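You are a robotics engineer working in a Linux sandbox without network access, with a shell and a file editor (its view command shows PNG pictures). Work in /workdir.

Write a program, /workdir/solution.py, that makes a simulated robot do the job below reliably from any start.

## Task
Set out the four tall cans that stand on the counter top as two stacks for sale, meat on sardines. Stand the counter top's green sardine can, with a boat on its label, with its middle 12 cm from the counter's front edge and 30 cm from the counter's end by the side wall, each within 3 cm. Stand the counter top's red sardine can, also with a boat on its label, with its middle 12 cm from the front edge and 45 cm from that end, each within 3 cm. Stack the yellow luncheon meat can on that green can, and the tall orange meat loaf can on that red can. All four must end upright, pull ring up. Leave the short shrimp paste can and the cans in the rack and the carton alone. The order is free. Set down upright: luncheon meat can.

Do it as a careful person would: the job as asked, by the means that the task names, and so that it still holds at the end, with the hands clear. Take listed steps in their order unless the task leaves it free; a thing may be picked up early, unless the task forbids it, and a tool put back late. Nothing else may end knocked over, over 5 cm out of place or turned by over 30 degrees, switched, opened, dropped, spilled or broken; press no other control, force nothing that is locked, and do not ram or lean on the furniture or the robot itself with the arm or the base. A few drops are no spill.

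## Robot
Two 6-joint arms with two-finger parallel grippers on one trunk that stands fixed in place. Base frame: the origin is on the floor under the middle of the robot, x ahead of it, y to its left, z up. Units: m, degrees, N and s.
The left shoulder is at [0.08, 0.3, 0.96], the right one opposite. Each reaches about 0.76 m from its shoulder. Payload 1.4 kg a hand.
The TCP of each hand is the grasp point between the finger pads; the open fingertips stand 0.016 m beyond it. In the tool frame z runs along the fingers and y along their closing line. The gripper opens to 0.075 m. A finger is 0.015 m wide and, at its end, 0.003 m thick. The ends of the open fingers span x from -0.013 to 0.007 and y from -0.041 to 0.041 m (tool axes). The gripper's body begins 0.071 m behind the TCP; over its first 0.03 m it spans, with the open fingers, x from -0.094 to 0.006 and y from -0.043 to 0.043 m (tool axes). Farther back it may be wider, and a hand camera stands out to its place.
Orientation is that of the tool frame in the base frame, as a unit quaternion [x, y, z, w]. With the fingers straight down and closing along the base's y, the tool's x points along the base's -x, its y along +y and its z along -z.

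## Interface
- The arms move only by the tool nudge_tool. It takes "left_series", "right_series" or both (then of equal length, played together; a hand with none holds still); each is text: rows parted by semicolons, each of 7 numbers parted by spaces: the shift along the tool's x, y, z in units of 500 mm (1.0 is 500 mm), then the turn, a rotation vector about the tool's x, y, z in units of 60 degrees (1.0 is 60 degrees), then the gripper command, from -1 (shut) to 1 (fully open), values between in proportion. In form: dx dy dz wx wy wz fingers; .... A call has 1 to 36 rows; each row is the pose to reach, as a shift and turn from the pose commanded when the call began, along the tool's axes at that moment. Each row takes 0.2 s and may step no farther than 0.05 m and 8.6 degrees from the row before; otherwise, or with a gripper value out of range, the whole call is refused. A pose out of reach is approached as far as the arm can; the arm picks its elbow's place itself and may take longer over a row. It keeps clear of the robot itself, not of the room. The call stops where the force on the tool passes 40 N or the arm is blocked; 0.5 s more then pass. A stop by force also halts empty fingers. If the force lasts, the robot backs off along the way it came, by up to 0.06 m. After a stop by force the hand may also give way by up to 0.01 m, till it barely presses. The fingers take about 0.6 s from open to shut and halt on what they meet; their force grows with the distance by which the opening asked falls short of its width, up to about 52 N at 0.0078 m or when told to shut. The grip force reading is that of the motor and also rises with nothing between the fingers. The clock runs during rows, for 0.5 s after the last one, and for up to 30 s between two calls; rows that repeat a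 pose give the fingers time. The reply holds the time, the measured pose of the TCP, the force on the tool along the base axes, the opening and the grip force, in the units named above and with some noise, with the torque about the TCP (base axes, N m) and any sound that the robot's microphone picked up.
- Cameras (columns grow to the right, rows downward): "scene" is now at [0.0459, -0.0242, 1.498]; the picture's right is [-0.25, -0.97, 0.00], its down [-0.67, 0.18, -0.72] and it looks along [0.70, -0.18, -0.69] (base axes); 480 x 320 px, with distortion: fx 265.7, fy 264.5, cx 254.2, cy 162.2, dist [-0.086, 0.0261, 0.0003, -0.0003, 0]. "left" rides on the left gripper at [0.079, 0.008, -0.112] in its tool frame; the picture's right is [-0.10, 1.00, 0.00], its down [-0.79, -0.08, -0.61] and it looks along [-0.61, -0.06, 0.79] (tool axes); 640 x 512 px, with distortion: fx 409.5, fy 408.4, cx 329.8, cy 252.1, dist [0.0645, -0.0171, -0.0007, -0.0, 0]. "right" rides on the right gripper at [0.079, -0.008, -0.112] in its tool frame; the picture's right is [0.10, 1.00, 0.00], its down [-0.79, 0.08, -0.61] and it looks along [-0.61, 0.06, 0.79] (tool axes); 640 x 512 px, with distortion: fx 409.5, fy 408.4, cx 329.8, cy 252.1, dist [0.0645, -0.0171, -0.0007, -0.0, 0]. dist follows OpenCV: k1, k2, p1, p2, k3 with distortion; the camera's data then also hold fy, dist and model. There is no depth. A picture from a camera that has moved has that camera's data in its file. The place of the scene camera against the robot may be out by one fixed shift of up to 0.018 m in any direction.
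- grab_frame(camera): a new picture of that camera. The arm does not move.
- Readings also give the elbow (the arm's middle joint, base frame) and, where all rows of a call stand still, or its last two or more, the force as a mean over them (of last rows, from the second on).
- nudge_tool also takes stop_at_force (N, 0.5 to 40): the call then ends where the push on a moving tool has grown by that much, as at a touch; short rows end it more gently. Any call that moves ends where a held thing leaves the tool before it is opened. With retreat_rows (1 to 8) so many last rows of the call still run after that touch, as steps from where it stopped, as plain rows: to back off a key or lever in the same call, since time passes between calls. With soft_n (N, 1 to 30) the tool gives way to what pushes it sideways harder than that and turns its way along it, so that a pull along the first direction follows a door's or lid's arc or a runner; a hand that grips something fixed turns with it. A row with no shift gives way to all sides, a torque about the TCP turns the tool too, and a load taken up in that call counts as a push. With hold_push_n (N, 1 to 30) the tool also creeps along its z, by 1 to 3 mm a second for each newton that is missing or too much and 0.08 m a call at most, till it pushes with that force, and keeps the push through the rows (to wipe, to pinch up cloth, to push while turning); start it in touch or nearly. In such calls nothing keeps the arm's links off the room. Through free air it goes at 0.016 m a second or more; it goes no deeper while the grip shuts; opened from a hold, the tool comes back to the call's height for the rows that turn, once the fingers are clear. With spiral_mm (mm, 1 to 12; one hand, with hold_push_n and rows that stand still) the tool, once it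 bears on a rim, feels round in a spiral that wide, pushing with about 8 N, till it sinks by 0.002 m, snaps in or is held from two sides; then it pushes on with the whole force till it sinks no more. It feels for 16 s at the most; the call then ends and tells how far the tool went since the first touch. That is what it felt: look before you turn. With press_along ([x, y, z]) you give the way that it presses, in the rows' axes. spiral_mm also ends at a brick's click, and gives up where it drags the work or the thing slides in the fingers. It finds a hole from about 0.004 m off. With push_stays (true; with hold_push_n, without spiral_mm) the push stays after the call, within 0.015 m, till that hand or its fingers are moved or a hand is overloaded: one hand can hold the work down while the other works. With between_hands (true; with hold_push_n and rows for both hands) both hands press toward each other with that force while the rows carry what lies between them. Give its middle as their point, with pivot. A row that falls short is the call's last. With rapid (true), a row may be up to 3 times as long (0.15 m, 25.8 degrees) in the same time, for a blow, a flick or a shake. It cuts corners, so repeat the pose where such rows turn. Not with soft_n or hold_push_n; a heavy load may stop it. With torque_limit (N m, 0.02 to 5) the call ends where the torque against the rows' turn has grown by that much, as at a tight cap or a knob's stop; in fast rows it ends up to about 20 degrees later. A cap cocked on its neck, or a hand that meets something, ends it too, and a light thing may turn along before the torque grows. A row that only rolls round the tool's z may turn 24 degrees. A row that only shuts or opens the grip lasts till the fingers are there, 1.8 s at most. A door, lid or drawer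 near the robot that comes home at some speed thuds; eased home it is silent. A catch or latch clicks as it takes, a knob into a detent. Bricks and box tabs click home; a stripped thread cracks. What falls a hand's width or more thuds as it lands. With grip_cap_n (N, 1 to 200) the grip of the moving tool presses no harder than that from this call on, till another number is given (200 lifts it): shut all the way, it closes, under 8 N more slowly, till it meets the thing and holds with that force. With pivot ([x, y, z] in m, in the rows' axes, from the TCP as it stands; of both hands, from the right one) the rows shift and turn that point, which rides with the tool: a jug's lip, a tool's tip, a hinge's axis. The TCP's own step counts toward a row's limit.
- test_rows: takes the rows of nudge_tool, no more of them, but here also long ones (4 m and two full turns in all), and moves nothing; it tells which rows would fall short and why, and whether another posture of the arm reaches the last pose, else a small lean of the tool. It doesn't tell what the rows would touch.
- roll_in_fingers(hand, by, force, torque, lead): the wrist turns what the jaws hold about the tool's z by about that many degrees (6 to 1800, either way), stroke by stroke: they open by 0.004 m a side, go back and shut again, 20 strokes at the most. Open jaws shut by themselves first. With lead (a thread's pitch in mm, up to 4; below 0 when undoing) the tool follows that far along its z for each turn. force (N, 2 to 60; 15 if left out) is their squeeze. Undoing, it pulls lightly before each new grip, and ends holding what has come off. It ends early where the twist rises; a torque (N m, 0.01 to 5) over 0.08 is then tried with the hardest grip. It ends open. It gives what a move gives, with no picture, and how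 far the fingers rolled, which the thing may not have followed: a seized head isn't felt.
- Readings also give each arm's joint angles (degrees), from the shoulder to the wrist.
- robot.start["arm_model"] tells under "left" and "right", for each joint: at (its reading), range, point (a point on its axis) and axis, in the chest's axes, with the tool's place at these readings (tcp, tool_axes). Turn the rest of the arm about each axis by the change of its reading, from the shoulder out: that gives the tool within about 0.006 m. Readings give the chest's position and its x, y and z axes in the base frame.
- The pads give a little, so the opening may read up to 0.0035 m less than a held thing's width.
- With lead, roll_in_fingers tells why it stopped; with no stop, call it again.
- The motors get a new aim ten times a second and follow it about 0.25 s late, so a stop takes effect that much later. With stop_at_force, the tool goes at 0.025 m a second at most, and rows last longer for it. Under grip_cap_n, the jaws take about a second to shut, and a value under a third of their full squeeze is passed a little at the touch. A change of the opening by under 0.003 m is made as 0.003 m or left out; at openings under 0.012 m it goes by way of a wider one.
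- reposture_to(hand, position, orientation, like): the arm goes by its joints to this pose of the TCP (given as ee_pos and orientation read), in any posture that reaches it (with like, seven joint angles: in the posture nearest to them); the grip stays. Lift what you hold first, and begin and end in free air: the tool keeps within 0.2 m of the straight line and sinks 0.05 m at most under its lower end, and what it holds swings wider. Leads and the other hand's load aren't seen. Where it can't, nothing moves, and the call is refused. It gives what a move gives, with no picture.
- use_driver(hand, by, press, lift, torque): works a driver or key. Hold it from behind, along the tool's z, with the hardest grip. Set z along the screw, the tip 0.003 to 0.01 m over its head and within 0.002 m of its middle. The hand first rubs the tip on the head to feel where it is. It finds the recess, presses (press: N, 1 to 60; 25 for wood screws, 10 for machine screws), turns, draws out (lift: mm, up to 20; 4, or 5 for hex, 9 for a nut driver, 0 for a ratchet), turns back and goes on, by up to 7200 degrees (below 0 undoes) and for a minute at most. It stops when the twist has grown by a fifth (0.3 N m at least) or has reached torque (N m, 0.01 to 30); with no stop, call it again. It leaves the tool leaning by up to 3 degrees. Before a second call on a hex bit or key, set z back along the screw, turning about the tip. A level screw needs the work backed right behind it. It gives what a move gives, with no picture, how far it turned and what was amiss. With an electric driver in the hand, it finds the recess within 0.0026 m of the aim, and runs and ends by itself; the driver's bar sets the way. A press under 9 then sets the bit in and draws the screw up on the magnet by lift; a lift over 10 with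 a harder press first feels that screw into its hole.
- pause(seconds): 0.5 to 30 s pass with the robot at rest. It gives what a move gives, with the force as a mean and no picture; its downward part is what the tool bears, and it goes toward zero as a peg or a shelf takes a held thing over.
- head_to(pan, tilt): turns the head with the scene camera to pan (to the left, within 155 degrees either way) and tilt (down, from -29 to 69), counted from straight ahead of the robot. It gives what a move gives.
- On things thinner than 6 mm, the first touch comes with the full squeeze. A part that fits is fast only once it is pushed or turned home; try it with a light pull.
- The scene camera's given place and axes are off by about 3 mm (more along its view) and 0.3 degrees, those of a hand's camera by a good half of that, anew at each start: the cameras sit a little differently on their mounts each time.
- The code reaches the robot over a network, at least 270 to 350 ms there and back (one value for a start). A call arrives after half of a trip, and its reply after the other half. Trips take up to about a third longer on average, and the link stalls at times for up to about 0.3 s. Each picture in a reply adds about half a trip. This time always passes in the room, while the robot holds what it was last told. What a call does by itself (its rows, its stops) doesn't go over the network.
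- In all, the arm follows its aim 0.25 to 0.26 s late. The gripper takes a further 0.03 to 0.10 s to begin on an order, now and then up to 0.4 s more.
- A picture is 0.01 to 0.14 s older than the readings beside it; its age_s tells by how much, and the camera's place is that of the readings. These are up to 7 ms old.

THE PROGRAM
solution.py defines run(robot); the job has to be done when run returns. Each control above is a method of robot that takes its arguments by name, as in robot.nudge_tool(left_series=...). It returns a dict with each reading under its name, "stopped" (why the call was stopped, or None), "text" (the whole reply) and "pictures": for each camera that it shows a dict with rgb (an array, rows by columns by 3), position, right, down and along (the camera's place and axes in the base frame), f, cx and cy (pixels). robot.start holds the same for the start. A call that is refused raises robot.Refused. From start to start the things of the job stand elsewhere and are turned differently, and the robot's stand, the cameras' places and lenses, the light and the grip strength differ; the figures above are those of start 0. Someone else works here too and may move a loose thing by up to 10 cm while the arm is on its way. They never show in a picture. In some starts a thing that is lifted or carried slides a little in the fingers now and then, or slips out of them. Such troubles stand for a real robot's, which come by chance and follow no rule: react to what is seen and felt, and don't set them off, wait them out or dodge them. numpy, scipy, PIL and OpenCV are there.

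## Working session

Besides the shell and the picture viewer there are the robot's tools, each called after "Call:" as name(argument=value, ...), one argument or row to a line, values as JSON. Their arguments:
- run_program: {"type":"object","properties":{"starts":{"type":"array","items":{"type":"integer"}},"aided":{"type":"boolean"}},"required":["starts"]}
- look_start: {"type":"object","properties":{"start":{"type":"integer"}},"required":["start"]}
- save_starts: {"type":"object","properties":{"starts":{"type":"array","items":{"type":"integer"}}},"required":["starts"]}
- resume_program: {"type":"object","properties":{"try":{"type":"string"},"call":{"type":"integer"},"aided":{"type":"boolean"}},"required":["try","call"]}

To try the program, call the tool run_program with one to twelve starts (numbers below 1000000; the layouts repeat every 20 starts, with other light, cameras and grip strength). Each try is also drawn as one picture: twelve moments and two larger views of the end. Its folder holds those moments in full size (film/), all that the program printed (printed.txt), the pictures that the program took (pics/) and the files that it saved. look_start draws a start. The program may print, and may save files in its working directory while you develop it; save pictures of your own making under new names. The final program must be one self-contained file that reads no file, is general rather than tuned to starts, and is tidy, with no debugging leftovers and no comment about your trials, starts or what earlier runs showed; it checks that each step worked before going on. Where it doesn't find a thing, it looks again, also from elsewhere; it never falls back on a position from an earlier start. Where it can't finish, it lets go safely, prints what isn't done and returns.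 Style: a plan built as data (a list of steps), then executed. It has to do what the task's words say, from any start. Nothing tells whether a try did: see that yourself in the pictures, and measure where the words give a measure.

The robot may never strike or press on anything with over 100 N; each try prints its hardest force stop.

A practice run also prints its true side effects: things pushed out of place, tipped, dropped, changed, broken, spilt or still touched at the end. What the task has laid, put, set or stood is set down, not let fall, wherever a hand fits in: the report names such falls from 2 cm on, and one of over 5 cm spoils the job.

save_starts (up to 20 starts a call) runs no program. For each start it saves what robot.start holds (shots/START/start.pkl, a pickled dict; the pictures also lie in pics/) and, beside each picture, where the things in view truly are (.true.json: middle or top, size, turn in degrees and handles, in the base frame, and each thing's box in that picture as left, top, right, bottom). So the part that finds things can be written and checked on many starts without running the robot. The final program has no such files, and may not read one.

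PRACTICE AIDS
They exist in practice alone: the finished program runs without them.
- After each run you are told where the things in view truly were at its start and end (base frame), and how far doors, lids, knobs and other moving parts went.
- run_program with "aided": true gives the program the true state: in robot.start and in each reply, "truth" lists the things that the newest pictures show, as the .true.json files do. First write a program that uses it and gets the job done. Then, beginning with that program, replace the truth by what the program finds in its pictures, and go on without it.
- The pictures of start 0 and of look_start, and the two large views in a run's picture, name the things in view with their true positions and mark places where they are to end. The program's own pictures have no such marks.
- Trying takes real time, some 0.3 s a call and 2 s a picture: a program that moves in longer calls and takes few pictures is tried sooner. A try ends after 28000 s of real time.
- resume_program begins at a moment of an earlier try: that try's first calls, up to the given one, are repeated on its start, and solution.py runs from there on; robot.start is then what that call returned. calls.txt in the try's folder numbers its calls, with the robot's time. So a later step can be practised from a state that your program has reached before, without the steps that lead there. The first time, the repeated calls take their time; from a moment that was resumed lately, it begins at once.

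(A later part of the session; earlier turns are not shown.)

```bash
cd /workdir && wc -l src/*.py solution.py && cat my/build.sh && cat src/a_head.py src/c_arm.py
```

```text
   166 src/a_head.py
   404 src/b_vision.py
   245 src/c_arm.py
   217 src/d_plan.py
   443 src/e_job.py
  1475 solution.py
  2950 total
cd /workdir; cat src/[a-z]_*.py > my/sol.py
spy() { sed 's/^        return Can(best\[0\]\[0\], best\[1\]\[0\]) if label/        self.last = Can(best[0][0], best[1][0]), label, edges\n&/' my/sol.py | cat - my/dbg.py; }
if [ "$1" = dbg ]; then spy > solution.py; fi
if [ "$1" = drop ]; then spy | sed 's/^DROP = False/DROP = True/' > solution.py; fi
if [ "$1" = final ]; then cp my/sol.py solution.py; fi
if [ "$1" = hard ]; then spy | sed 's/^HARD = False/HARD = True/' > solution.py; fi
"""Set out four tall cans on the counter top as two stacks, meat on sardines.

PLAN lists the steps.  The scene camera finds the counter's corner and the cans,
and finds them anew after every move, which tells what steps hold.  The planner
picks the next move: a step, or setting aside a can that is in the way, or
standing up one that lies.  A hand takes each can with its fingers slanting down,
steered by its own camera; the other hand's camera watches from the side while a
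can is stacked.  Units are metres, degrees and newtons unless noted.
"""
from dataclasses import dataclass
from functools import cache, cached_property

import cv2
import numpy as np
from scipy.spatial.distance import cdist
from scipy.spatial.transform import Rotation

UP = np.array([0.0, 0.0, 1.0])
COUNTER_Z = 0.92
EDGE_TRIM = 0.014       # the blue trim stands out this far before the beige top
RADIUS = 0.027          # of every can, at its rims
LABEL_RADIUS = 0.0263
LABEL_END = 0.040
RIM_RADIUS = 0.0265
RIM_END = 0.0437
HEIGHT = 0.0875         # of the tall cans
SHORT_HEIGHT = 0.054    # of the shrimp paste can
# The sides and the crossbar of a pull ring, from the middle of the lid.
RING_EDGES = 0.001 * np.array([[[3, 7.5, 0], [16, 5, 0]], [[3, -7.5, 0], [16, -5, 0]], [[1, -5, 0], [1, 5, 0]]])
WEIGHT = 1.9
OPENING = 0.075
CARTON = (0.285, 0.65, 1.035)   # its flaps begin this far from the front edge and the end, and reach this high

NAMES = {"green": "green sardine can", "red": "red sardine can",
         "yellow": "luncheon meat can", "orange": "meat loaf can"}
# Hue and its spread in degrees, least saturation.
HUES = {"red": (-3, 15, 0.45), "yellow": (44, 11, 0.48), "orange": (24, 9, 0.50), "blue": (205, 35, 0.15)}
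GLARE_HUE = 6           # overexposed, warm colours come out this much yellower
BLEACHING = ("yellow", "orange")    # and these two look alike in the end

CAMERA_AXIS = np.array([-0.61, 0.0, 0.79])     # where a hand's camera looks, in the tool frame
CLOSING_AXIS = np.array([0.0, 1.0, 0.0])
# Corners of a finger in the tool frame, y counted outward from its pad.
FINGER = np.array([[0.006, 0, 0.016], [0.006, 0.003, 0.016], [-0.010, 0, 0.012], [-0.010, 0.003, 0.012],
                   [0.006, 0.023, -0.039], [0.006, 0.025, -0.06], [0.006, 0, -0.06],
                   [-0.05, 0, -0.04], [-0.05, 0, -0.06], [-0.05, 0.025, -0.06]])
# Balls (x, y, z, radius) that cover a finger, counted likewise, and the rest of the hand.
FINGER_BALLS = np.array([[-0.002, -0.002, 0.009, 0.008], [-0.005, 0.001, -0.012, 0.012], [-0.006, 0.012, -0.036, 0.013],
                         [-0.006, 0.013, -0.054, 0.013], [-0.04, 0.010, -0.05, 0.016], [-0.07, 0.008, -0.06, 0.02]])
BODY_BALLS = np.array([[-0.012, -0.026, -0.08, 0.021], [-0.012, 0.026, -0.08, 0.021], [-0.07, -0.026, -0.08, 0.026],
                       [-0.07, 0.026, -0.08, 0.026], [-0.044, 0, -0.12, 0.04], [-0.044, 0, -0.16, 0.04],
                       [0.012, 0, -0.12, 0.015], [0.045, 0, -0.12, 0.017], [0.087, 0, -0.122, 0.026]])


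def unit(v):
    return v / np.maximum(np.linalg.norm(v, axis=-1, keepdims=True), 1e-9)


def heading(degrees):
    """Level unit vector(s) at that angle from the base's x."""
    a = np.radians(degrees)
    return np.stack([np.cos(a), np.sin(a), np.zeros_like(a)], axis=-1)


def ramp(x, low, high):
    return np.clip((x - low) / (high - low), 0.0, 1.0)


def lattice(*ranges):
    """All combinations of the ranges' values, one to a row."""
    return np.stack(np.meshgrid(*ranges, indexing="ij"), axis=-1).reshape(-1, len(ranges))


@dataclass(eq=False)
class Can:
    """The axis points to the pull ring, if that end is known."""
    centre: np.ndarray
    axis: np.ndarray
    height: float = HEIGHT
    ring_known: bool = True

    @property
    def upright(self):
        return abs(self.axis[2]) > 0.9

    @property
    def top(self):
        return self.centre + self.axis * self.height / 2

    @property
    def foot(self):
        return self.centre - self.axis * self.height / 2

    @property
    def lowest(self):
        return self.centre[2] - abs(self.axis[2]) * self.height / 2 - RADIUS * np.linalg.norm(self.axis[:2])

    @property
    def extent(self):
        """How far it stands out from its middle, seen from above."""
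        return RADIUS if self.upright else np.hypot(RADIUS, self.height / 2)

    @cached_property
    def above(self):
        """The place of a can that is stacked on this one."""
        return standing(self.centre, level=1)

    def distance(self, points):
        """Distance of the points from the can's surface, below 0 inside it."""
        offset = points - self.centre
        along = offset @ self.axis
        radial = np.linalg.norm(offset - along[..., None] * self.axis, axis=-1) - RADIUS
        axial = np.abs(along) - self.height / 2
        return (np.hypot(np.maximum(radial, 0), np.maximum(axial, 0))
                + np.minimum(np.maximum(radial, axial), 0))


def standing(xy, level=0, height=HEIGHT):
    return Can(np.array([xy[0], xy[1], COUNTER_Z + level * HEIGHT + height / 2]), UP, height)


def lying(xy, axis):
    return Can(np.array([xy[0], xy[1], COUNTER_Z + RADIUS]), unit(axis * [1, 1, 0]))


def resting(can, most_level=1):
    """The nearest way for a can to stand or lie still."""
    if abs(can.axis[2]) > 0.7:
        return standing(can.centre, level=most_level * (can.centre[2] > COUNTER_Z + HEIGHT))
    return lying(can.centre, can.axis)


def apart(a, b):
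    return np.linalg.norm(a.centre - b.centre)


@dataclass(eq=False)
class Counter:
    """The counter top, measured from its front corner by the side wall."""
    corner: np.ndarray
    inward: np.ndarray
    lengthwise: np.ndarray

    def point(self, from_front, from_end):
        return (self.corner + np.multiply.outer(from_front, self.inward)
                + np.multiply.outer(from_end, self.lengthwise))

    @cache
    def place(self, from_front, from_end):
        return standing(self.point(from_front, from_end))

    def carton(self):
        """The corners of a box around the carton and the rack behind it."""
        front, end, height = lattice([CARTON[0], 0.65], [CARTON[1], 1.05], [0, CARTON[2] - COUNTER_Z]).T
        return self.point(front, end) + np.outer(height, UP)

    def measure(self, points):
        return (points - self.corner) @ self.inward, (points - self.corner) @ self.lengthwise

    def distance(self, points):
        """Distance of the points from the counter and the carton on it."""
        (front, end), height = self.measure(points), points[..., 2]
        above = height - COUNTER_Z
        return np.minimum(np.where(front < 0, np.hypot(front, np.maximum(above, 0)), above),
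                          np.max([CARTON[0] - front, CARTON[1] - end, height - CARTON[2]], axis=0))



# ---------------------------------------------------------------- moving

class Trouble(Exception):
    """A step did not go as planned."""


@dataclass
class Pose:
    """A TCP with the tool's axes as columns, or an array of them."""
    tcp: np.ndarray
    tool: np.ndarray

    def __getitem__(self, index):
        return Pose(self.tcp[index], self.tool[index])

    def shifted(self, shift):
        tcp = self.tcp + shift
        return Pose(tcp, np.broadcast_to(self.tool, tcp.shape + (3,)))

    def back(self, distance):
        """Drawn back along the fingers, and tilted so that the hand's camera keeps in view what was between them."""
        tilt = Rotation.from_rotvec([0, 60 * distance, 0], degrees=True).as_matrix()
        return Pose(self.tcp + distance * self.tool @ [0.14, 0, -1], self.tool @ tilt)

    def place(self, local):
        return self.tcp[..., None, :] + local @ np.swapaxes(self.tool, -1, -2)

    def carry(self, can):
        """Where a can is that is given in the tool frame."""
        return Can(self.tcp + self.tool @ can.centre, self.tool @ can.axis)

    def relative(self, can):
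        return Can((can.centre - self.tcp) @ self.tool, can.axis @ self.tool)


def joined(poses):
    return Pose(np.concatenate([p.tcp.reshape(-1, 3) for p in poses]),
                np.concatenate([p.tool.reshape(-1, 3, 3) for p in poses]))


def tool_frame(azimuth, pitch):
    """The fingers close level and point toward the azimuth, pitched up from straight down."""
    angles = np.stack(np.broadcast_arrays(azimuth, 180 - pitch), axis=-1)
    return Rotation.from_euler("ZY", angles, degrees=True).as_matrix()


def route(start, goal, vias=(), step=0.02, count=None):
    """Evenly spaced poses from start to goal, with the TCP passing the vias."""
    corners = np.array([start.tcp, *vias, goal.tcp])
    run = np.r_[0, np.cumsum(np.linalg.norm(np.diff(corners, axis=0), axis=1) + 1e-9)]
    turn = Rotation.from_matrix(goal.tool @ start.tool.T).as_rotvec()
    count = count or 2 + int(max(run[-1] / step, np.degrees(np.linalg.norm(turn)) / 4.5))
    share = np.linspace(0, 1, count)
    return Pose(np.stack([np.interp(share * run[-1], run, c) for c in corners.T], axis=-1),
                Rotation.from_rotvec(np.outer(share, turn)).as_matrix() @ start.tool)


@dataclass(eq=False)
class Balls:
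    """A shape made of balls."""
    centres: np.ndarray
    radii: np.ndarray

    def distance(self, points):
        return (cdist(points.reshape(-1, 3), self.centres) - self.radii).min(-1).reshape(points.shape[:-1])


class Arm:
    """Kinematics of one arm, for arrays of joint angles in radians."""

    def __init__(self, model, chest):
        self.turning = np.linalg.norm(model["axis"], axis=1) > 0.5
        self.rest = np.radians(model["at"])[self.turning]
        self.limits = np.radians(model["range"])[self.turning].T + np.radians([[1], [-1]])
        self.points = np.array(model["point"])[self.turning] + chest
        self.axes = unit(np.array(model["axis"])[self.turning])
        tool = Rotation.from_matrix(np.array(model["tool_axes"]).T).as_matrix()
        self.end = Pose(np.array(model["tcp"]) + chest, tool)

    def forward(self, joints):
        """The tool's poses, and the point and axis of each joint."""
        turn, shift = np.tile(np.eye(3), (len(joints), 1, 1)), 0.0
        points, axes = [], []
        for point, axis, angle in zip(self.points, self.axes, (joints - self.rest).T):
            points.append(turn @ point + shift)
            axes.append(turn @ axis)
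            turn = turn @ Rotation.from_rotvec(np.outer(angle, axis)).as_matrix()
            shift = points[-1] - turn @ point
        return Pose(turn @ self.end.tcp + shift, turn @ self.end.tool), np.stack(points, 1), np.stack(axes, 1)

    def inverse(self, goals):
        """Joint angles for the poses, and whether each is reached."""
        joints = np.tile(self.rest, (len(goals.tcp), 1))
        missing = np.ones(len(joints), bool)
        for _ in range(30):
            now, points, axes = self.forward(joints[missing])
            wanted = goals[missing]
            error = np.c_[wanted.tcp - now.tcp, 0.1 * np.cross(now.tool, wanted.tool, axis=1).sum(-1)]
            effect = np.concatenate([np.cross(axes, now.tcp[:, None] - points), 0.2 * axes], axis=-1)
            step = np.linalg.solve(effect @ np.swapaxes(effect, 1, 2) + 1e-4 * np.eye(6), effect @ error[..., None])
            step = step[..., 0] / np.maximum(np.abs(step).max(1) / 0.4, 1)
            joints[missing] = np.clip(joints[missing] + step, *self.limits)
            missing[missing] = np.linalg.norm(error, axis=1) > 2e-4
            if not missing.any():
                break
        return joints, ~missing


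class Hand:
    """One arm with its gripper.  Poses are in the scene camera's frame: readings, shifted and twisted."""
    FRICTION_LAG = np.radians([0.18, 0.45, 0.45, 0.5, 0.3, 0.25])
    STIFFNESS = np.array([80.0, 80, 80, 10, 10, 10])

    def __init__(self, robot, side, readings):
        self.robot, self.side, self.readings = robot, side, readings
        self.outward = 1 if side == "left" else -1
        self.arm = Arm(robot.start["arm_model"][side], np.array(robot.start["chest position"]))
        self.shift, self.twist = np.zeros(3), np.eye(3)
        self.proven_shift = self.shift
        self.aim, self.lag = self.read_pose(), np.zeros(6)
        self.fingers = 1
        self.held = None

    @property
    def opening(self):
        return self.readings[self.side + "_opening"]

    @property
    def grips(self):
        return self.held is not None and abs(self.opening - 2 * RADIUS) < 0.007

    def read_pose(self):
        return Pose(np.array(self.readings[self.side + "_ee_pos"]),
                    Rotation.from_quat(self.readings[self.side + "_orientation"]).as_matrix())

    def pose(self):
        read = self.read_pose()
        return Pose(read.tcp + self.shift, read.tool @ self.twist)

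    def solve(self, poses):
        return self.arm.inverse(Pose(poses.tcp - self.shift, poses.tool @ self.twist.T))

    def shape(self, poses, held=None):
        """Balls that cover the hand, the forearm and a held can at these poses; and which poses are reached."""
        joints, reached = self.solve(poses)
        elbow, wrist, roll = np.moveaxis(self.arm.forward(joints)[1][:, 2:5] + self.shift, 1, 0)
        finger = FINGER_BALLS + [0, RADIUS if held else OPENING / 2, 0, 0]
        balls = [finger, finger * [1, -1, 1, 1], BODY_BALLS]
        if held:
            rims = lattice([-1, 1], range(0, 360, 45))
            across = np.array([[0, 1, 0], np.cross([0, 1, 0], held.axis), [0, 0, 0]])
            balls.append(np.c_[held.centre + np.outer(rims[:, 0] * (HEIGHT / 2 - 0.008), held.axis)
                               + (RADIUS - 0.006) * heading(rims[:, 1]) @ across, np.full(len(rims), 0.008)])
        balls = np.vstack(balls)
        forearm = np.concatenate([np.linspace(elbow, wrist, 5, axis=1), roll[:, None]], axis=1)
        return (np.concatenate([poses.place(balls[:, :3]), forearm], axis=1),
                np.r_[balls[:, 3], np.full(6, 0.048)], reached)

    def obstacle(self):
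        centres, radii, _ = self.shape(joined([self.pose()]), self.held)
        return Balls(centres[0], radii + 0.02)

    def send(self, aims):
        """Command these poses in turn, and a rest at the last."""
        turns = Rotation.from_matrix(self.aim.tool.T @ aims.tool).as_rotvec(degrees=True)
        rows = np.c_[(aims.tcp - self.aim.tcp) @ self.aim.tool / 0.5, turns / 60, np.full(len(turns), self.fingers)]
        series = ";".join(" ".join(f"{value:.5f}" for value in row) for row in [*rows, rows[-1]])
        reply = self.robot.nudge_tool(**{self.side + "_series": series})
        self.readings.update(reply)
        self.aim = aims[-1]
        if reply["stopped"] or "out of reach" in reply["text"]:
            self.aim, self.lag = self.read_pose(), np.zeros(6)
        if reply["stopped"]:
            raise Trouble(f"the {self.side} hand stopped: {reply['stopped']}")

    def follow(self, path, free=True):
        """Move along the poses, aiming ahead by what friction and the load take from each joint.

        Where the way is free, part of what the arm still misses its goal by is added to later aims.
        """
        joints, _ = self.solve(path)
        poses, points, axes = self.arm.forward(joints)
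        sags = np.cross(axes, poses.tcp[:, None] - points)[..., 2] * (WEIGHT if self.held else 0) / self.STIFFNESS
        aims = []
        for before, after, sag in zip(joints, joints[1:], sags[1:]):
            self.lag = np.clip(self.lag + 4 * (after - before), -self.FRICTION_LAG, self.FRICTION_LAG)
            aims.append(after + self.lag + sag)
        poses = self.arm.forward(np.array(aims))[0]
        poses = joined([route(self.aim, poses[0], step=0.04)[1:], poses[1:]])
        for first in range(0, len(poses.tcp), 35):
            self.send(poses[first:first + 35])
        if free:
            missed = joints[-1] - self.solve(joined([self.pose()]))[0]
            missed *= 0.6 / max(1, np.abs(missed).max() / np.radians(2))
            self.aim = self.arm.forward(self.arm.inverse(joined([self.aim]))[0] - missed)[0][0]
            if np.linalg.norm(self.pose().tcp - path.tcp[-1]) > 0.035:
                raise Trouble(f"the {self.side} hand fell short of its aim")

    def go(self, goal, step=0.015, free=True):
        self.follow(route(self.pose(), goal, step=step), free)

    def settle(self, goal, tolerance=0.002):
        """Make up for what the hand is off the goal, unless something holds it back."""
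        before = np.inf
        for _ in range(4):
            off = np.linalg.norm(self.pose().tcp - goal.tcp)
            if off < tolerance or off > max(0.009, 0.9 * before):
                break
            before = off
            self.go(goal)

    def lower(self, resting):
        """Go down in small steps until what the can stands on keeps the hand from following; then ease off."""
        heights = [np.inf, self.pose().tcp[2]]
        for gap in np.arange(min(0.016, heights[-1] - resting.tcp[2] - 0.004), -0.03, -0.004):
            self.go(resting.shifted(gap * UP), free=False)
            heights.append(self.pose().tcp[2])
            if heights[-3] - heights[-1] < 0.002 and heights[-1] > resting.tcp[2] + gap + 0.007:
                return self.go(self.pose().shifted(-0.002 * UP), free=False)
        raise Trouble("the can met nothing to stand on")

    def set_fingers(self, command):
        self.fingers = command
        self.send(joined([self.aim] * 4))

    def release(self):
        self.held = None
        self.set_fingers(1)

    def view(self):
        picture = dict(self.robot.grab_frame(camera=self.side)["pictures"][self.side])
        read, pose = self.read_pose(), self.pose()
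        turn = pose.tool @ read.tool.T
        picture["position"] = pose.tcp + turn @ (picture["position"] - read.tcp)
        picture.update({key: turn @ picture[key] for key in ("right", "down", "along")})
        return HandView(picture, pose.tcp, pose.tool, self.opening)

    def correct(self, seen, can, axis):
        """Correct the hand's place and its turn about an axis of the tool, by a can that was seen and is known."""
        pose = self.pose()
        turn = 0.75 * (np.cross(seen.axis, can.axis) @ pose.tool @ axis)
        self.twist = self.twist @ Rotation.from_rotvec(turn * axis).as_matrix()
        self.shift = self.shift + can.centre - self.pose().carry(pose.relative(seen)).centre
```

```bash
cd /workdir && cat src/e_job.py
```

```text
# ---------------------------------------------------------------- the job

MOST_MOVES = 20
HEAD_POSES = [(-14, 46), (-5, 50), (-22, 52), (3, 44), (-10, 38)]
LOOKOUTS = [(0.10, 5), (0.30, 30)]  # how far out a hand goes to look for a can, and how far it turns inward
LEAST_MATCH = {"green": 0.6, "red": 0.78, "yellow": 0.7, "orange": 0.87}


class Job:
    def __init__(self, robot):
        self.robot = robot
        readings = dict(robot.start)
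        self.hands = [Hand(robot, side, readings) for side in ("left", "right")]
        self.counter = self.scene = None
        self.cans = {}          # where each can was last seen or set down
        self.found = set()      # those that a camera saw in the last survey
        self.rough = set()      # those whose place only a hand's camera has told
        self.carried = None

    # ---- finding things

    def look_at_scene(self):
        self.scene = SceneView(self.robot.grab_frame(camera="scene")["pictures"]["scene"])

    def find_counter(self):
        """Turn the head until two pictures agree on the counter's corner."""
        earlier = []
        for pan, tilt in HEAD_POSES:
            self.robot.head_to(pan=pan, tilt=tilt)
            self.look_at_scene()
            counter = self.scene.find_counter()
            if counter and any(np.linalg.norm(counter.corner - corner) < 0.015 for corner in earlier):
                self.counter = counter
                return
            earlier += [counter.corner] if counter else []
        raise Trouble("the counter's corner was not found")

    def note(self, name, can):
        """Keep a can's new place.  Where the ring of a lying can is stays known only while it lies as it did."""
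        before = self.cans.get(name)
        if not can.upright:
            alike = before.axis @ can.axis if before and apart(before, can) < 0.04 else 0
            can = Can(can.centre, can.axis * np.copysign(1, alike), ring_known=abs(alike) > 0.8 and before.ring_known)
        self.cans[name] = can

    def possible(self, name, can):
        """Whether the can could rest there: on the counter or on another can, and not where the short can is."""
        others = [other for key, other in self.cans.items() if key != name]
        supported = can.foot[2] < COUNTER_Z + HEIGHT / 2 or any(apart(can, other.above) < RADIUS for other in others)
        core = np.linspace(can.foot, can.top, 5)
        return supported and not ("short" in self.cans and self.cans["short"].distance(core).min() < RADIUS / 3)

    def spot(self, name, least_change=0.0):
        """Whether the last scene picture shows the can; its place is noted if it has changed by that much."""
        before, ranked = self.cans.get(name), []
        for can, quality in self.scene.search(self.scene.label(name, before), self.counter):
            unmoved = before is not None and apart(can, before) < 0.015
            quality += 0.12 * unmoved + 0.08 * (can.centre[2] > COUNTER_Z + HEIGHT) - 0.05 * (not can.upright)
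            if quality > LEAST_MATCH[name] and self.possible(name, can):
                ranked.append((quality, can))
        if ranked:
            can = max(ranked, key=lambda match: match[0])[1]
            if before is None or apart(can, before) >= max(least_change, 0.012 * can_on(self.cans, name)):
                self.note(name, can)
                self.rough.discard(name)
        return bool(ranked)

    def glance(self, names, least_change=0.0):
        """Which of these cans the scene camera sees now."""
        self.look_at_scene()
        return {name for name in names if self.spot(name, least_change)}

    def check_others(self):
        """See whether a can that is not in hand has moved; one that an arm partly covers is placed less well."""
        self.look_at_scene()
        arms = [hand.obstacle() for hand in self.hands]
        for name in [name for name in NAMES if name in self.cans]:
            sight_line = np.linspace(self.cans[name].centre, self.scene.position, 50)
            self.spot(name, 0.045 if min(arm.distance(sight_line).min() for arm in arms) < 0.01 else 0.015)

    def find_short_can(self):
        """The shrimp paste can has the colour of the meat loaf can, and is only to be kept clear of."""
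        colour = self.scene.like("orange")
        self.scene.paint(colour, self.cans["orange"].centre + lattice(*[[-0.03, 0.03]] * 2, [-0.045, 0.045]), 0)
        can, quality = self.scene.search(colour, self.counter, SHORT_HEIGHT, (-0.024, 0.006))[0]
        if quality > 0.9:
            self.cans["short"] = can

    def missing(self):
        return [name for name in NAMES if name not in self.found]

    def spot_with_hand(self, hand, name):
        """Whether the hand's camera sees the can, where it was last or else anywhere."""
        last = self.cans.get(name)
        can = last and self.view_of(last, hand).locate(name, last, 0.016) or hand.view().search(name, self.counter)
        if can and last and apart(can, last) < 0.035:
            return True
        if can and self.possible(name, resting(can)):
            self.note(name, resting(can))
            self.rough.add(name)
            return True
        return False

    def look_with_hand(self, hand, outward, turn):
        """Look for the missing cans; toward the last place of one, which then shows between the fingers."""
        post, azimuth = np.array([0.30, outward * hand.outward, 1.11]), -turn * hand.outward
        for name in sorted(self.cans.keys() & self.missing())[:1]:
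            x, y, _ = self.cans[name].centre - post
            azimuth = np.clip(np.degrees(np.arctan2(y, x)), -45, 45)
        self.travel(hand, Pose(post, tool_frame(azimuth, 41)))
        self.found |= {name for name in self.missing() if self.spot_with_hand(hand, name)}
        self.travel(hand, self.park_pose(hand))

    def survey(self):
        """Find the cans; look for a hidden one again, and then with the hands."""
        self.found = self.glance(NAMES)
        if self.missing():
            self.found |= self.glance(self.missing())
        for outward, turn in LOOKOUTS:
            for hand in self.hands:
                if self.missing():
                    self.look_with_hand(hand, outward, turn)
        if "orange" in self.found:
            self.find_short_can()

    def sidings(self):
        """Those places for a can to wait at which the scene camera last saw bare."""
        places = [self.counter.place(*spot) for spot in SIDINGS]
        ring = RADIUS * heading(np.arange(0, 360, 30))
        return [place for place in places
                if self.scene.read(self.scene.bare, self.scene.project(place.foot + ring)).mean() > 0.6]

    # ---- getting about

    def other(self, hand):
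        return self.hands[1 - self.hands.index(hand)]

    def obstacles(self, hand):
        return [self.counter, self.other(hand).obstacle(), *self.cans.values()]

    @staticmethod
    def room(hand, poses, obstacles, held=None):
        """The hand's least distance from the obstacles at each pose; -1 out of reach."""
        centres, radii, reached = hand.shape(poses, held)
        gaps = np.min([(thing.distance(centres) - radii).min(-1) for thing in obstacles], axis=0)
        return np.where(reached, gaps, -1)

    def roomiest(self, hand, paths, count):
        """Which of so many joined paths is short and has room to spare; a held can stays low, and off the edge."""
        room = self.room(hand, paths, self.obstacles(hand), hand.held).reshape(count, -1)[:, 1:]
        tcps = paths.tcp.reshape(count, -1, 3)
        toll = 1 + 40 * np.maximum(1 - room / AMPLE_ROOM, 0) ** 2
        if hand.held:
            from_front, _ = self.counter.measure(tcps[:, 1:])
            toll += 8 * (tcps[:, 1:, 2] - tcps[..., 2].min()) + 4 * ramp(from_front, 0.09, 0.03)
        best = np.argmin(toll.mean(-1) * np.linalg.norm(np.diff(tcps, axis=1), axis=-1).sum(-1))
        return best, room[best].min() >= min(0, room[best, 0])

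    def travel(self, hand, goal):
        start = hand.pose()
        ends = np.array([start.tcp, goal.tcp])
        low, high = np.sort(ends[:, 2])
        ahead = unit(np.array([start.tool[:, 2], goal.tool[:, 2]]) * [1, 1, 0])
        ways = [[]] + [np.c_[ends[:, :2], [z, z]] for z in (low, *np.linspace(high, high + 0.2, 5))]
        ways += [ends - ahead * backs[:, None] for backs in lattice(*[[0.04, 0.10, 0.16]] * 2)]
        ways += [np.c_[[ends[:, :2].mean(0) + offset] * 2, ends[:, 2]]
                 for offset in lattice(*[np.linspace(-0.12, 0.12, 7)] * 2)]
        best, clear = self.roomiest(hand, joined([route(start, goal, vias, count=30) for vias in ways]), len(ways))
        if not clear:
            raise Trouble(f"the {hand.side} hand has no clear way")
        hand.follow(route(start, goal, ways[best], step=0.018 if hand.held else 0.028))

    def back_off(self, hand):
        """Leave a can that stands between the fingers, backward or upward."""
        pose = hand.pose()
        ways = [route(pose, end, count=9) for end in (pose.back(0.11), pose.shifted(0.11 * UP))]
        hand.follow(ways[self.roomiest(hand, joined(ways), len(ways))[0]], free=False)

    # ---- handling

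    def view_of(self, can, hand):
        """A picture of the hand's camera, less what the cans before this one cover."""
        view = hand.view()
        for other in self.cans.values():
            if np.linalg.norm(other.centre - view.position) < np.linalg.norm(can.centre - view.position) - 0.01:
                view.hide(other)
        return view

    def sight(self, hand, name, doubt):
        """Find the can with the hand's camera, and correct the hand's place by it."""
        can = self.cans[name]
        view = self.view_of(can, hand)
        seen = view.locate(name, can, doubt)
        if seen is None:
            del self.cans[name]
            raise Trouble(f"the {hand.side} hand's camera does not see the {NAMES[name]}")
        if name in self.rough:
            self.note(name, resting(seen))
        elif apart(seen, can) > 0.016:
            self.glance([name], 0.008)
            if self.cans[name] is not can or apart(seen, can) > 3.5 * doubt:
                raise Trouble(f"the {NAMES[name]} has moved")
        hand.correct(seen, self.cans[name], CAMERA_AXIS)
        return view, seen

    def check_grip(self, hand, slide=0.015):
        """Make sure that the can is between the fingers, and see how it sits there."""
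        if not hand.grips:
            raise Trouble(f"the {NAMES[self.carried]} is not in the fingers")
        pose = hand.pose()
        view = self.view_of(pose.carry(hand.held), hand)
        seen = not end_on(hand.held) and view.locate_held(self.carried, pose.carry(hand.held), slide)
        if seen:
            hand.held = pose.relative(seen)
        return view

    def find_ring(self, name, view, seen):
        """Make sure that the ring of a lying can is at the end where it was taken to be."""
        assumed, near = self.cans[name], np.sign(seen.axis @ (view.position - seen.centre))
        match = view.ring_match(seen, near * seen.axis)
        if match is None:
            raise Trouble("its end is hidden")
        ring = near if match > 0.12 else -near
        self.cans[name] = lying(assumed.centre, ring * assumed.axis)
        if ring < 0:
            raise Trouble("its pull ring is at the other end")

    def take(self, hand, name, grip, turn):
        def target(distance=0):
            return nearing(grip, self.cans[name], turn, distance)

        self.travel(hand, target(LOOKS[0]))
        self.sight(hand, name, 0.016)
        hand.go(target(LOOKS[1]))
        view, seen = self.sight(hand, name, 0.006)
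        if not self.cans[name].ring_known:
            self.find_ring(name, view, seen)
        for distance in LOOKS[2:]:
            hand.go(target(distance))
            if not end_on(grip):
                self.sight(hand, name, 0.006)
        hand.settle(target(LOOKS[-1]), 0.004)
        hand.go(target(), step=0.012)
        hand.settle(target(), 0.004)
        if not end_on(grip) and not hand.view().shows(name, self.cans[name]):
            raise Trouble(f"the {NAMES[name]} has moved")
        hand.set_fingers(-1)
        can, self.carried = self.cans.pop(name), name
        hand.held = hand.pose().relative(can)
        self.check_grip(hand, slide=0.004)
        hand.correct(hand.pose().carry(hand.held), can, CLOSING_AXIS)
        hand.proven_shift = hand.shift
        self.check_others()
        hand.go(hand.pose().shifted(HOVER * UP), step=0.008)

    def placing(self, hand, goal):
        """The best pose for a hand to set its can down at the goal; the can may lean a little if it has to."""
        for lean in (0, 3, -3, 6, -6):
            grip = Can(hand.held.centre, Rotation.from_rotvec(lean * CLOSING_AXIS, degrees=True).apply(hand.held.axis))
            effort, turn = Lanes(hand, grip, goal).easiest(self.obstacles(hand))
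            if effort < HOPELESS and not crowded(self.cans.values(), goal):
                return holding(grip, goal, turn)
        raise Trouble("there is no room where the can is to go")

    def watching_post(self, watcher, base, hovering):
        """A pose from which the free hand's camera sees the stack, well aside of the other hand."""
        stack = self.cans[base].centre
        azimuths = np.arange(-80, 81, 5.0)
        poses = Pose(stack - 0.13 * heading(azimuths) + 0.085 * UP, tool_frame(azimuths, 52))
        centres, radii, _ = self.other(watcher).shape(joined([hovering.back(d) for d in (0, 0.06, 0.12)]))
        holder = Balls(centres.reshape(-1, 3), np.tile(radii, len(centres)))
        room = self.room(watcher, poses, [self.counter, holder, *self.cans.values()])
        sight_lines = np.linspace(stack, stack - 0.27 * heading(azimuths), 20)
        others = [can for name, can in self.cans.items() if name != base]
        clear = np.min([can.distance(sight_lines).min(0) for can in others], axis=0, initial=0.04)
        aside = watcher.outward * (np.degrees(np.arctan2(hovering.tool[1, 2], hovering.tool[0, 2])) - azimuths)
        merit = np.minimum(room, 0.04) + clear - 0.0003 * np.abs(aside - 70)
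        if room.max() < 0.015:
            raise Trouble(f"the {watcher.side} hand has no place to watch from")
        return poses[np.argmax(np.where(room < 0.015, -np.inf, merit))]

    def misplacement(self, hand, base):
        """How far the held can is from where the hand takes it to be, judged against the can under it.

        Each camera judges well across its line of sight only; the two hands look from different sides.
        """
        own, under = self.check_grip(hand), self.cans[base]
        believed, watching = hand.pose().carry(hand.held), self.other(hand).view()
        seen_under = watching.locate(base, under, 0.016)
        if seen_under is None:
            raise Trouble(f"the {NAMES[base]} is not seen from the side")
        lean = Rotation.from_rotvec(np.cross(under.axis, seen_under.axis))
        expected = Can(seen_under.top + lean.apply(believed.centre - under.top), lean.apply(believed.axis))
        seen = watching.locate(self.carried, expected, 0.005, FOOT, swing=2)
        if seen is None:
            raise Trouble(f"the {NAMES[self.carried]} is not seen over the {NAMES[base]}")
        sight, error = unit(seen.foot - watching.position), seen.foot - expected.foot
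        weight = np.eye(3) - 0.98 * np.outer(sight, sight)
        pull, weight = weight @ error, weight + 0.03 * np.eye(3)
        own.hide(believed)
        rim = own.locate_rim(Can(under.centre - np.linalg.solve(weight, pull), UP))
        if rim:
            side = unit(np.cross(UP, rim.centre - own.position))
            pull, weight = pull + side * (side @ (under.centre - rim.centre)), weight + np.outer(side, side)
        return np.linalg.solve(weight, pull)

    def stack(self, hand, base, pose):
        """Line the held can up with the base and bring it down rim on rim; a few millimetres off, it would lean."""
        goal, descents = self.cans[base].above, 0
        for attempt in range(12):
            hand.shift = hand.shift + self.misplacement(hand, base)
            if swung(pose, hand.held, goal):
                raise Trouble(f"the {NAMES[self.carried]} has swung in the fingers")
            off = hand.pose().tcp - seated(hand.pose(), hand.held, goal).tcp
            aside, gap = np.linalg.norm(off[:2]) - 0.0002 * attempt, off[2]
            if descents and aside < 0.004 and (gap < 0.0045 or descents == 3):
                return
            if aside < (0.004 if descents else 0.0025) and gap < 2 * CLOSE:
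                hand.go(seated(pose, hand.held, goal).shifted(-(0.001 + 0.0025 * descents) * UP), free=False)
                descents += 1
                continue
            if gap < CLOSE / 2:
                hand.go(hand.pose().shifted((CLOSE - gap) * UP), free=False)
            hand.settle(seated(pose, hand.held, goal).shifted(CLOSE * UP))
            descents = 0
        raise Trouble(f"the {NAMES[self.carried]} could not be lined up with the {NAMES[base]}")

    def let_go(self, hand):
        if hand.held:
            self.cans[self.carried] = resting(hand.pose().carry(hand.held))
        hand.release()
        self.back_off(hand)

    def put(self, hand, goal, base=None):
        watcher = self.other(hand)
        self.check_grip(hand)
        if base and apart(goal, self.cans[base].above) > 0.01:
            raise Trouble(f"the {NAMES[base]} has moved")
        if base and hand.held.centre @ hand.held.axis < -0.03:
            raise Trouble(f"the {NAMES[self.carried]} has slid too far down in the fingers")
        for _ in range(3):
            pose = self.placing(hand, goal)
            hovering = seated(pose, hand.held, goal).shifted(HOVER * UP)
            journeys = [(hand, hovering)]
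            if base:
                # The watching hand goes first, unless the other is still where it has to be.
                post = self.watching_post(watcher, base, hovering)
                journeys.insert(int(self.room(watcher, joined([post]), [hand.obstacle()])[0] < 0.02), (watcher, post))
            for journey in journeys:
                self.travel(*journey)
            self.check_grip(hand)
            if not swung(pose, hand.held, goal):
                break
        if base:
            self.stack(hand, base, pose)
        else:
            hand.lower(seated(pose, hand.held, goal))
        self.let_go(hand)

    def make(self, move):
        self.take(move.hand, move.can, move.grip, move.turn)
        self.put(move.hand, move.goal, move.base)

    # ---- before and after a move

    @staticmethod
    def park_pose(hand):
        return Pose(np.array([0.30, 0.34 * hand.outward, 1.12]), tool_frame(-5 * hand.outward, 55))

    def raise_hands(self):
        for hand in self.hands:
            start = hand.pose()
            if start.tcp[2] < 0.98:
                hand.go(start.shifted((1.0 - start.tcp[2]) * UP), step=0.025)
            hand.go(self.park_pose(hand), step=0.02)

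    def abandon(self, hand):
        """Set the held can down where it is, else at a siding, else on whatever is under it."""
        hand.go(hand.pose().shifted(0.012 * UP), free=False)
        self.check_grip(hand)
        here = resting(hand.pose().carry(hand.held), most_level=0)
        for goal in [here, *sorted(self.sidings(), key=lambda siding: apart(siding, here))]:
            if hand.grips and self.counter.measure(goal.centre)[0] > 0.05 and not crowded(self.cans.values(), goal):
                self.attempt("set the can down there", self.put, hand, goal)
        if hand.grips:
            here = resting(hand.pose().carry(hand.held), most_level=0)
            hand.lower(seated(hand.pose(), hand.held, here.above if crowded(self.cans.values(), here) else here))

    def park(self, hand):
        """Let go of what the hand still holds, and clear the counter."""
        if hand.grips:
            self.attempt("set the can down again", self.abandon, hand)
        if hand.fingers < 0:
            self.let_go(hand)
        elif any(can.distance(hand.pose().tcp) < 0.04 for can in self.cans.values()):
            self.back_off(hand)
        if np.linalg.norm(hand.pose().tcp - self.park_pose(hand).tcp) > 0.06:
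            self.travel(hand, self.park_pose(hand))
        hand.shift = hand.proven_shift

    def attempt(self, purpose, action, *arguments):
        """Whether the action went through."""
        try:
            action(*arguments)
            return True
        except (Trouble, self.robot.Refused) as trouble:
            print(f"Could not {purpose}: {trouble}.")
            return False

    def withdraw(self):
        """Park both hands; the one that has no can goes first, to make room."""
        for hand in sorted(self.hands, key=lambda hand: hand.fingers < 0):
            any(self.attempt(f"park the {hand.side} hand", self.park, hand) for _ in range(3))

    def seen_to_hold(self, step):
        return step.concerns() <= self.found and step.holds(self.counter, self.cans)

    def execute(self, plan, left):
        """Make moves until all steps hold; left keeps those that do not."""
        self.raise_hands()
        self.find_counter()
        failed = []
        for made in range(MOST_MOVES + 1):
            self.attempt("look everywhere", self.survey)
            left[:] = [step for step in plan if not self.seen_to_hold(step)]
            steps = [step for step in plan if step.concerns() <= self.cans.keys()]
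            move = Planner(steps, self.counter, self.hands, self.sidings(), failed).next_move(self.cans)
            if move is None or made == MOST_MOVES:
                return
            if not self.attempt(f"move the {NAMES[move.can]}", self.make, move):
                failed.append(move)
            self.withdraw()


def run(robot):
    job, left = Job(robot), list(PLAN)
    job.attempt("go on", job.execute, PLAN, left)
    for step in left:
        print(f"Not done: {step}.")
    if not left:
        print("Both stacks stand.")
```

```bash
cd /workdir && cat src/d_plan.py
```

```text
# ---------------------------------------------------------------- planning

def can_on(cans, name):
    return any(apart(can, cans[name].above) < RADIUS for other, can in cans.items() if other != name)


def crowded(cans, goal):
    return any(apart(can, goal) < can.extent + goal.extent + 0.015 for can in cans)


class Step:
    base = None

    def concerns(self):
        return {self.can, self.base or self.can}

    def holds(self, counter, cans):
        can = cans[self.can]
        return can.upright and apart(can, self.goal(counter, cans)) < self.tolerance(cans)


@dataclass
class Stand(Step):
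    """Stand a can at a measured spot of the counter top."""
    can: str
    from_front: float
    from_end: float

    def __str__(self):
        return (f"stand the {NAMES[self.can]} {self.from_front * 100:.0f} cm from the front edge "
                f"and {self.from_end * 100:.0f} cm from the end")

    def goal(self, counter, cans):
        return counter.place(self.from_front, self.from_end)

    def tolerance(self, cans):
        return 0.023 if can_on(cans, self.can) else 0.017


@dataclass
class Stack(Step):
    """Stack a can on another."""
    can: str
    base: str

    def __str__(self):
        return f"stack the {NAMES[self.can]} on the {NAMES[self.base]}"

    def goal(self, counter, cans):
        return cans[self.base].above

    def tolerance(self, cans):
        return 0.0105


PLAN = [
    Stand("green", from_front=0.12, from_end=0.30),
    Stand("red", from_front=0.12, from_end=0.45),
    Stack("yellow", base="green"),
    Stack("orange", base="red"),
]

# Grips, the best first: the fingers' angle to the way from lid to bottom, and their place above the can's middle.
SIDE_GRIPS = [(55, 0.007), (62, 0.017), (47, 0.005), (68, 0.025)]
END_GRIPS = [(135, 0), (-45, 0), (122, 0), (-58, 0)]    # for a can that lies, from its bottom or its lid
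TURNS = np.arange(-75, 76, 7.5)     # the directions from which a hand may come to a can
LOOKS = [0.16, 0.11, 0.07, 0.04]    # how far back along the fingers the hand looks on its way to a can
HOVER = 0.024                       # a can is carried this high over where it stands
CLOSE = 0.006                       # and lined up with the can under it at this height
AMPLE_ROOM, LEAST_ROOM = 0.022, 0.004
# Where a can may wait: from the front edge, from the end.
SIDINGS = [(0.12, 0.13), (0.19, 0.13), (0.10, 0.21), (0.12, 0.30),
           (0.12, 0.45), (0.10, 0.54), (0.12, 0.62), (0.19, 0.62)]
CROSSWISE = [-110, -90, 90, 110]    # in these directions of its ring a can that lies there can be stood up
HOPELESS = 20                       # the effort of a move that cannot be made; a plain one takes 1


@cache
def grip_at(pitch, height, depth):
    """A can in the tool frame, as the fingers take it at that angle and height, and that far beyond its axis."""
    return Pose(np.array([depth * np.sign(pitch), 0, height]), tool_frame(0, pitch)).relative(Can(np.zeros(3), UP))


def grips_for(can, goal):
    """A can that lies is taken less deeply, and is first laid crosswise unless it can be stood up as it is."""
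    kinds = END_GRIPS if not goal.upright else SIDE_GRIPS if can.ring_known else []
    return [grip_at(pitch, height, 0.004 if can.upright else -0.006) for pitch, height in kinds]


def end_on(grip):
    """Whether the hand's camera faces an end of the can in that grip, and sees little of its label."""
    return abs(grip.axis @ CAMERA_AXIS) > 0.8


def holding(grip, can, turn):
    """The pose(s) of a hand that has the can in that grip, turned about the can's axis."""
    def frame(closing, axis):
        return np.stack([np.cross(closing, axis), closing, np.broadcast_to(axis, closing.shape)], axis=-1)

    turned = Rotation.from_rotvec(np.multiply.outer(turn, can.axis), degrees=True)
    closing = turned.apply(heading(90) if can.upright else np.cross(can.axis, UP) * np.sign(grip.axis[0]))
    tool = frame(closing, can.axis) @ frame(CLOSING_AXIS, unit(grip.axis * [1, 0, 1])).T
    return Pose(can.centre - tool @ grip.centre, tool)


def nearing(grip, can, turn, distance):
    """The same hand that far back; to a can that lies it comes round in an arc, to stay within reach."""
    return holding(grip, can, turn * (1 if can.upright else 1 + 12 * distance)).back(distance)


def seated(pose, held, goal):
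    """The pose, shifted so that the held can just touches down at the goal."""
    can = pose.carry(held)
    return pose.shifted(np.r_[(goal.foot - can.foot)[:2], goal.lowest - can.lowest])


def swung(pose, held, goal):
    """Whether the held can would lean too much to be set down in that pose."""
    return pose.carry(held).axis @ goal.axis < np.cos(np.radians(9))


class Lanes:
    """The ways for a hand with that grip to come to a can and leave it, one for each of TURNS."""

    def __init__(self, hand, grip, can):
        poses = holding(grip, can, TURNS)
        lanes = [nearing(grip, can, TURNS, distance) for distance in (0, 0.02, *LOOKS)] + [poses.shifted(HOVER * UP)]
        self.centres, self.radii, reached = hand.shape(joined(lanes))
        elbow = np.degrees(hand.solve(poses)[0][:, 2])
        self.effort = 0.005 * np.abs(TURNS + 30 * hand.outward) + 4 * ramp(elbow, 42, 22) ** 2
        self.effort[~reached.reshape(len(lanes), -1).all(0) | (elbow < 22)] = HOPELESS
        self.upright, self.hindrance = can.upright, cache(self.hindrance)

    def hindrance(self, obstacle):
        """The effort that it takes to pass the obstacle in each lane; where a can lies is known less well."""
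        room = (obstacle.distance(self.centres) - self.radii).min(-1).reshape(-1, len(TURNS)).min(0)
        if isinstance(obstacle, Can) and not (self.upright and obstacle.upright):
            room = room - 0.008
        return (np.maximum(AMPLE_ROOM - room, 0) / 0.009) ** 2 + HOPELESS * (room < LEAST_ROOM)

    def easiest(self, obstacles, failed=()):
        """Effort and turn of the best lane.  It is hard to pass things closely, and with the elbow straight."""
        effort = self.effort + sum(self.hindrance(obstacle) for obstacle in obstacles)
        effort = effort + 0.5 * sum(np.abs(TURNS - move.turn) < 12 for move in failed)
        return effort.min(), TURNS[np.argmin(effort)]


@dataclass
class Move:
    """A can taken from its place to a goal, which is on the base or else on the counter top."""
    can: str
    goal: Can
    base: str
    hand: Hand
    grip: Can
    turn: float


class Planner:
    """Chooses the next move by playing the steps through, in every order that they allow."""

    def __init__(self, steps, counter, hands, sidings, failed):
        self.steps, self.counter, self.sidings, self.failed = steps, counter, sidings, failed
        self.beds = [lying(siding.centre, heading(angle)) for siding in sidings for angle in CROSSWISE]
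        self.surroundings = {hand: [counter, other.obstacle()] for hand, other in zip(hands, hands[::-1])}
        self.lanes, self.easiest_way = cache(Lanes), cache(self.easiest_way)

    def easiest_move(self, cans, name, goal, base=None):
        """The least effort to take that can to the goal, and the move; None if there is none."""
        can, others = cans[name], [can for other, can in cans.items() if other != name]
        options = [(HOPELESS, None)]
        if (can.upright or not base) and not can_on(cans, name) and not crowded(others, goal):
            for hand, surroundings in self.surroundings.items():
                failed = [move for move in self.failed if move.can == name and move.hand is hand]
                setbacks = 0.4 * sum(apart(move.goal, goal) < RADIUS for move in failed[1:])
                across = max(-hand.outward * (can.centre[1] + goal.centre[1]), 0)
                for rank, grip in enumerate(grips_for(can, goal)):
                    taking, turn = self.lanes(hand, grip, can).easiest(surroundings + others, failed)
                    if taking < HOPELESS:
                        leaving, _ = self.lanes(hand, grip, goal).easiest(surroundings + others)
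                        effort = 1 + taking + leaving + setbacks + across + 1.5 * apart(can, goal) + 0.1 * rank
                        options.append((effort, Move(name, goal, base, hand, grip, turn)))
        return min(options, key=lambda option: option[0])

    def easiest_way(self, layout, detours):
        """The least effort to make all steps hold from this layout of (name, can) pairs, and the first move."""
        cans = dict(layout)
        left = [step for step in self.steps if not step.holds(self.counter, cans)]
        if not left:
            return 0, None
        waiting = [step.can for step in left]
        options = []

        def weigh(name, goal, base=None, needed=False, detour=0):
            effort, move = self.easiest_move(cans, name, goal, base)
            if move or needed:
                later, _ = self.easiest_way(tuple({**cans, name: goal}.items()), detours - detour)
                options.append((effort + 0.99 * later, move))

        for step in left:
            if step.base not in waiting:
                weigh(step.can, step.goal(self.counter, cans), step.base, needed=True)
        for name in [name for name in NAMES if name in cans]:
            if cans[name].upright:
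                for siding in self.sidings * (detours > 0):
                    weigh(name, siding, detour=1)
            else:
                for place in self.sidings + self.beds * (cans[name] not in self.beds):
                    weigh(name, place)
        return min(options, key=lambda option: option[0])

    def next_move(self, cans):
        """The first move of the easiest way that sets one can aside, or two if one is not enough."""
        effort, move = self.easiest_way(tuple(cans.items()), 1)
        return move if effort < HOPELESS else self.easiest_way(tuple(cans.items()), 2)[1]
```

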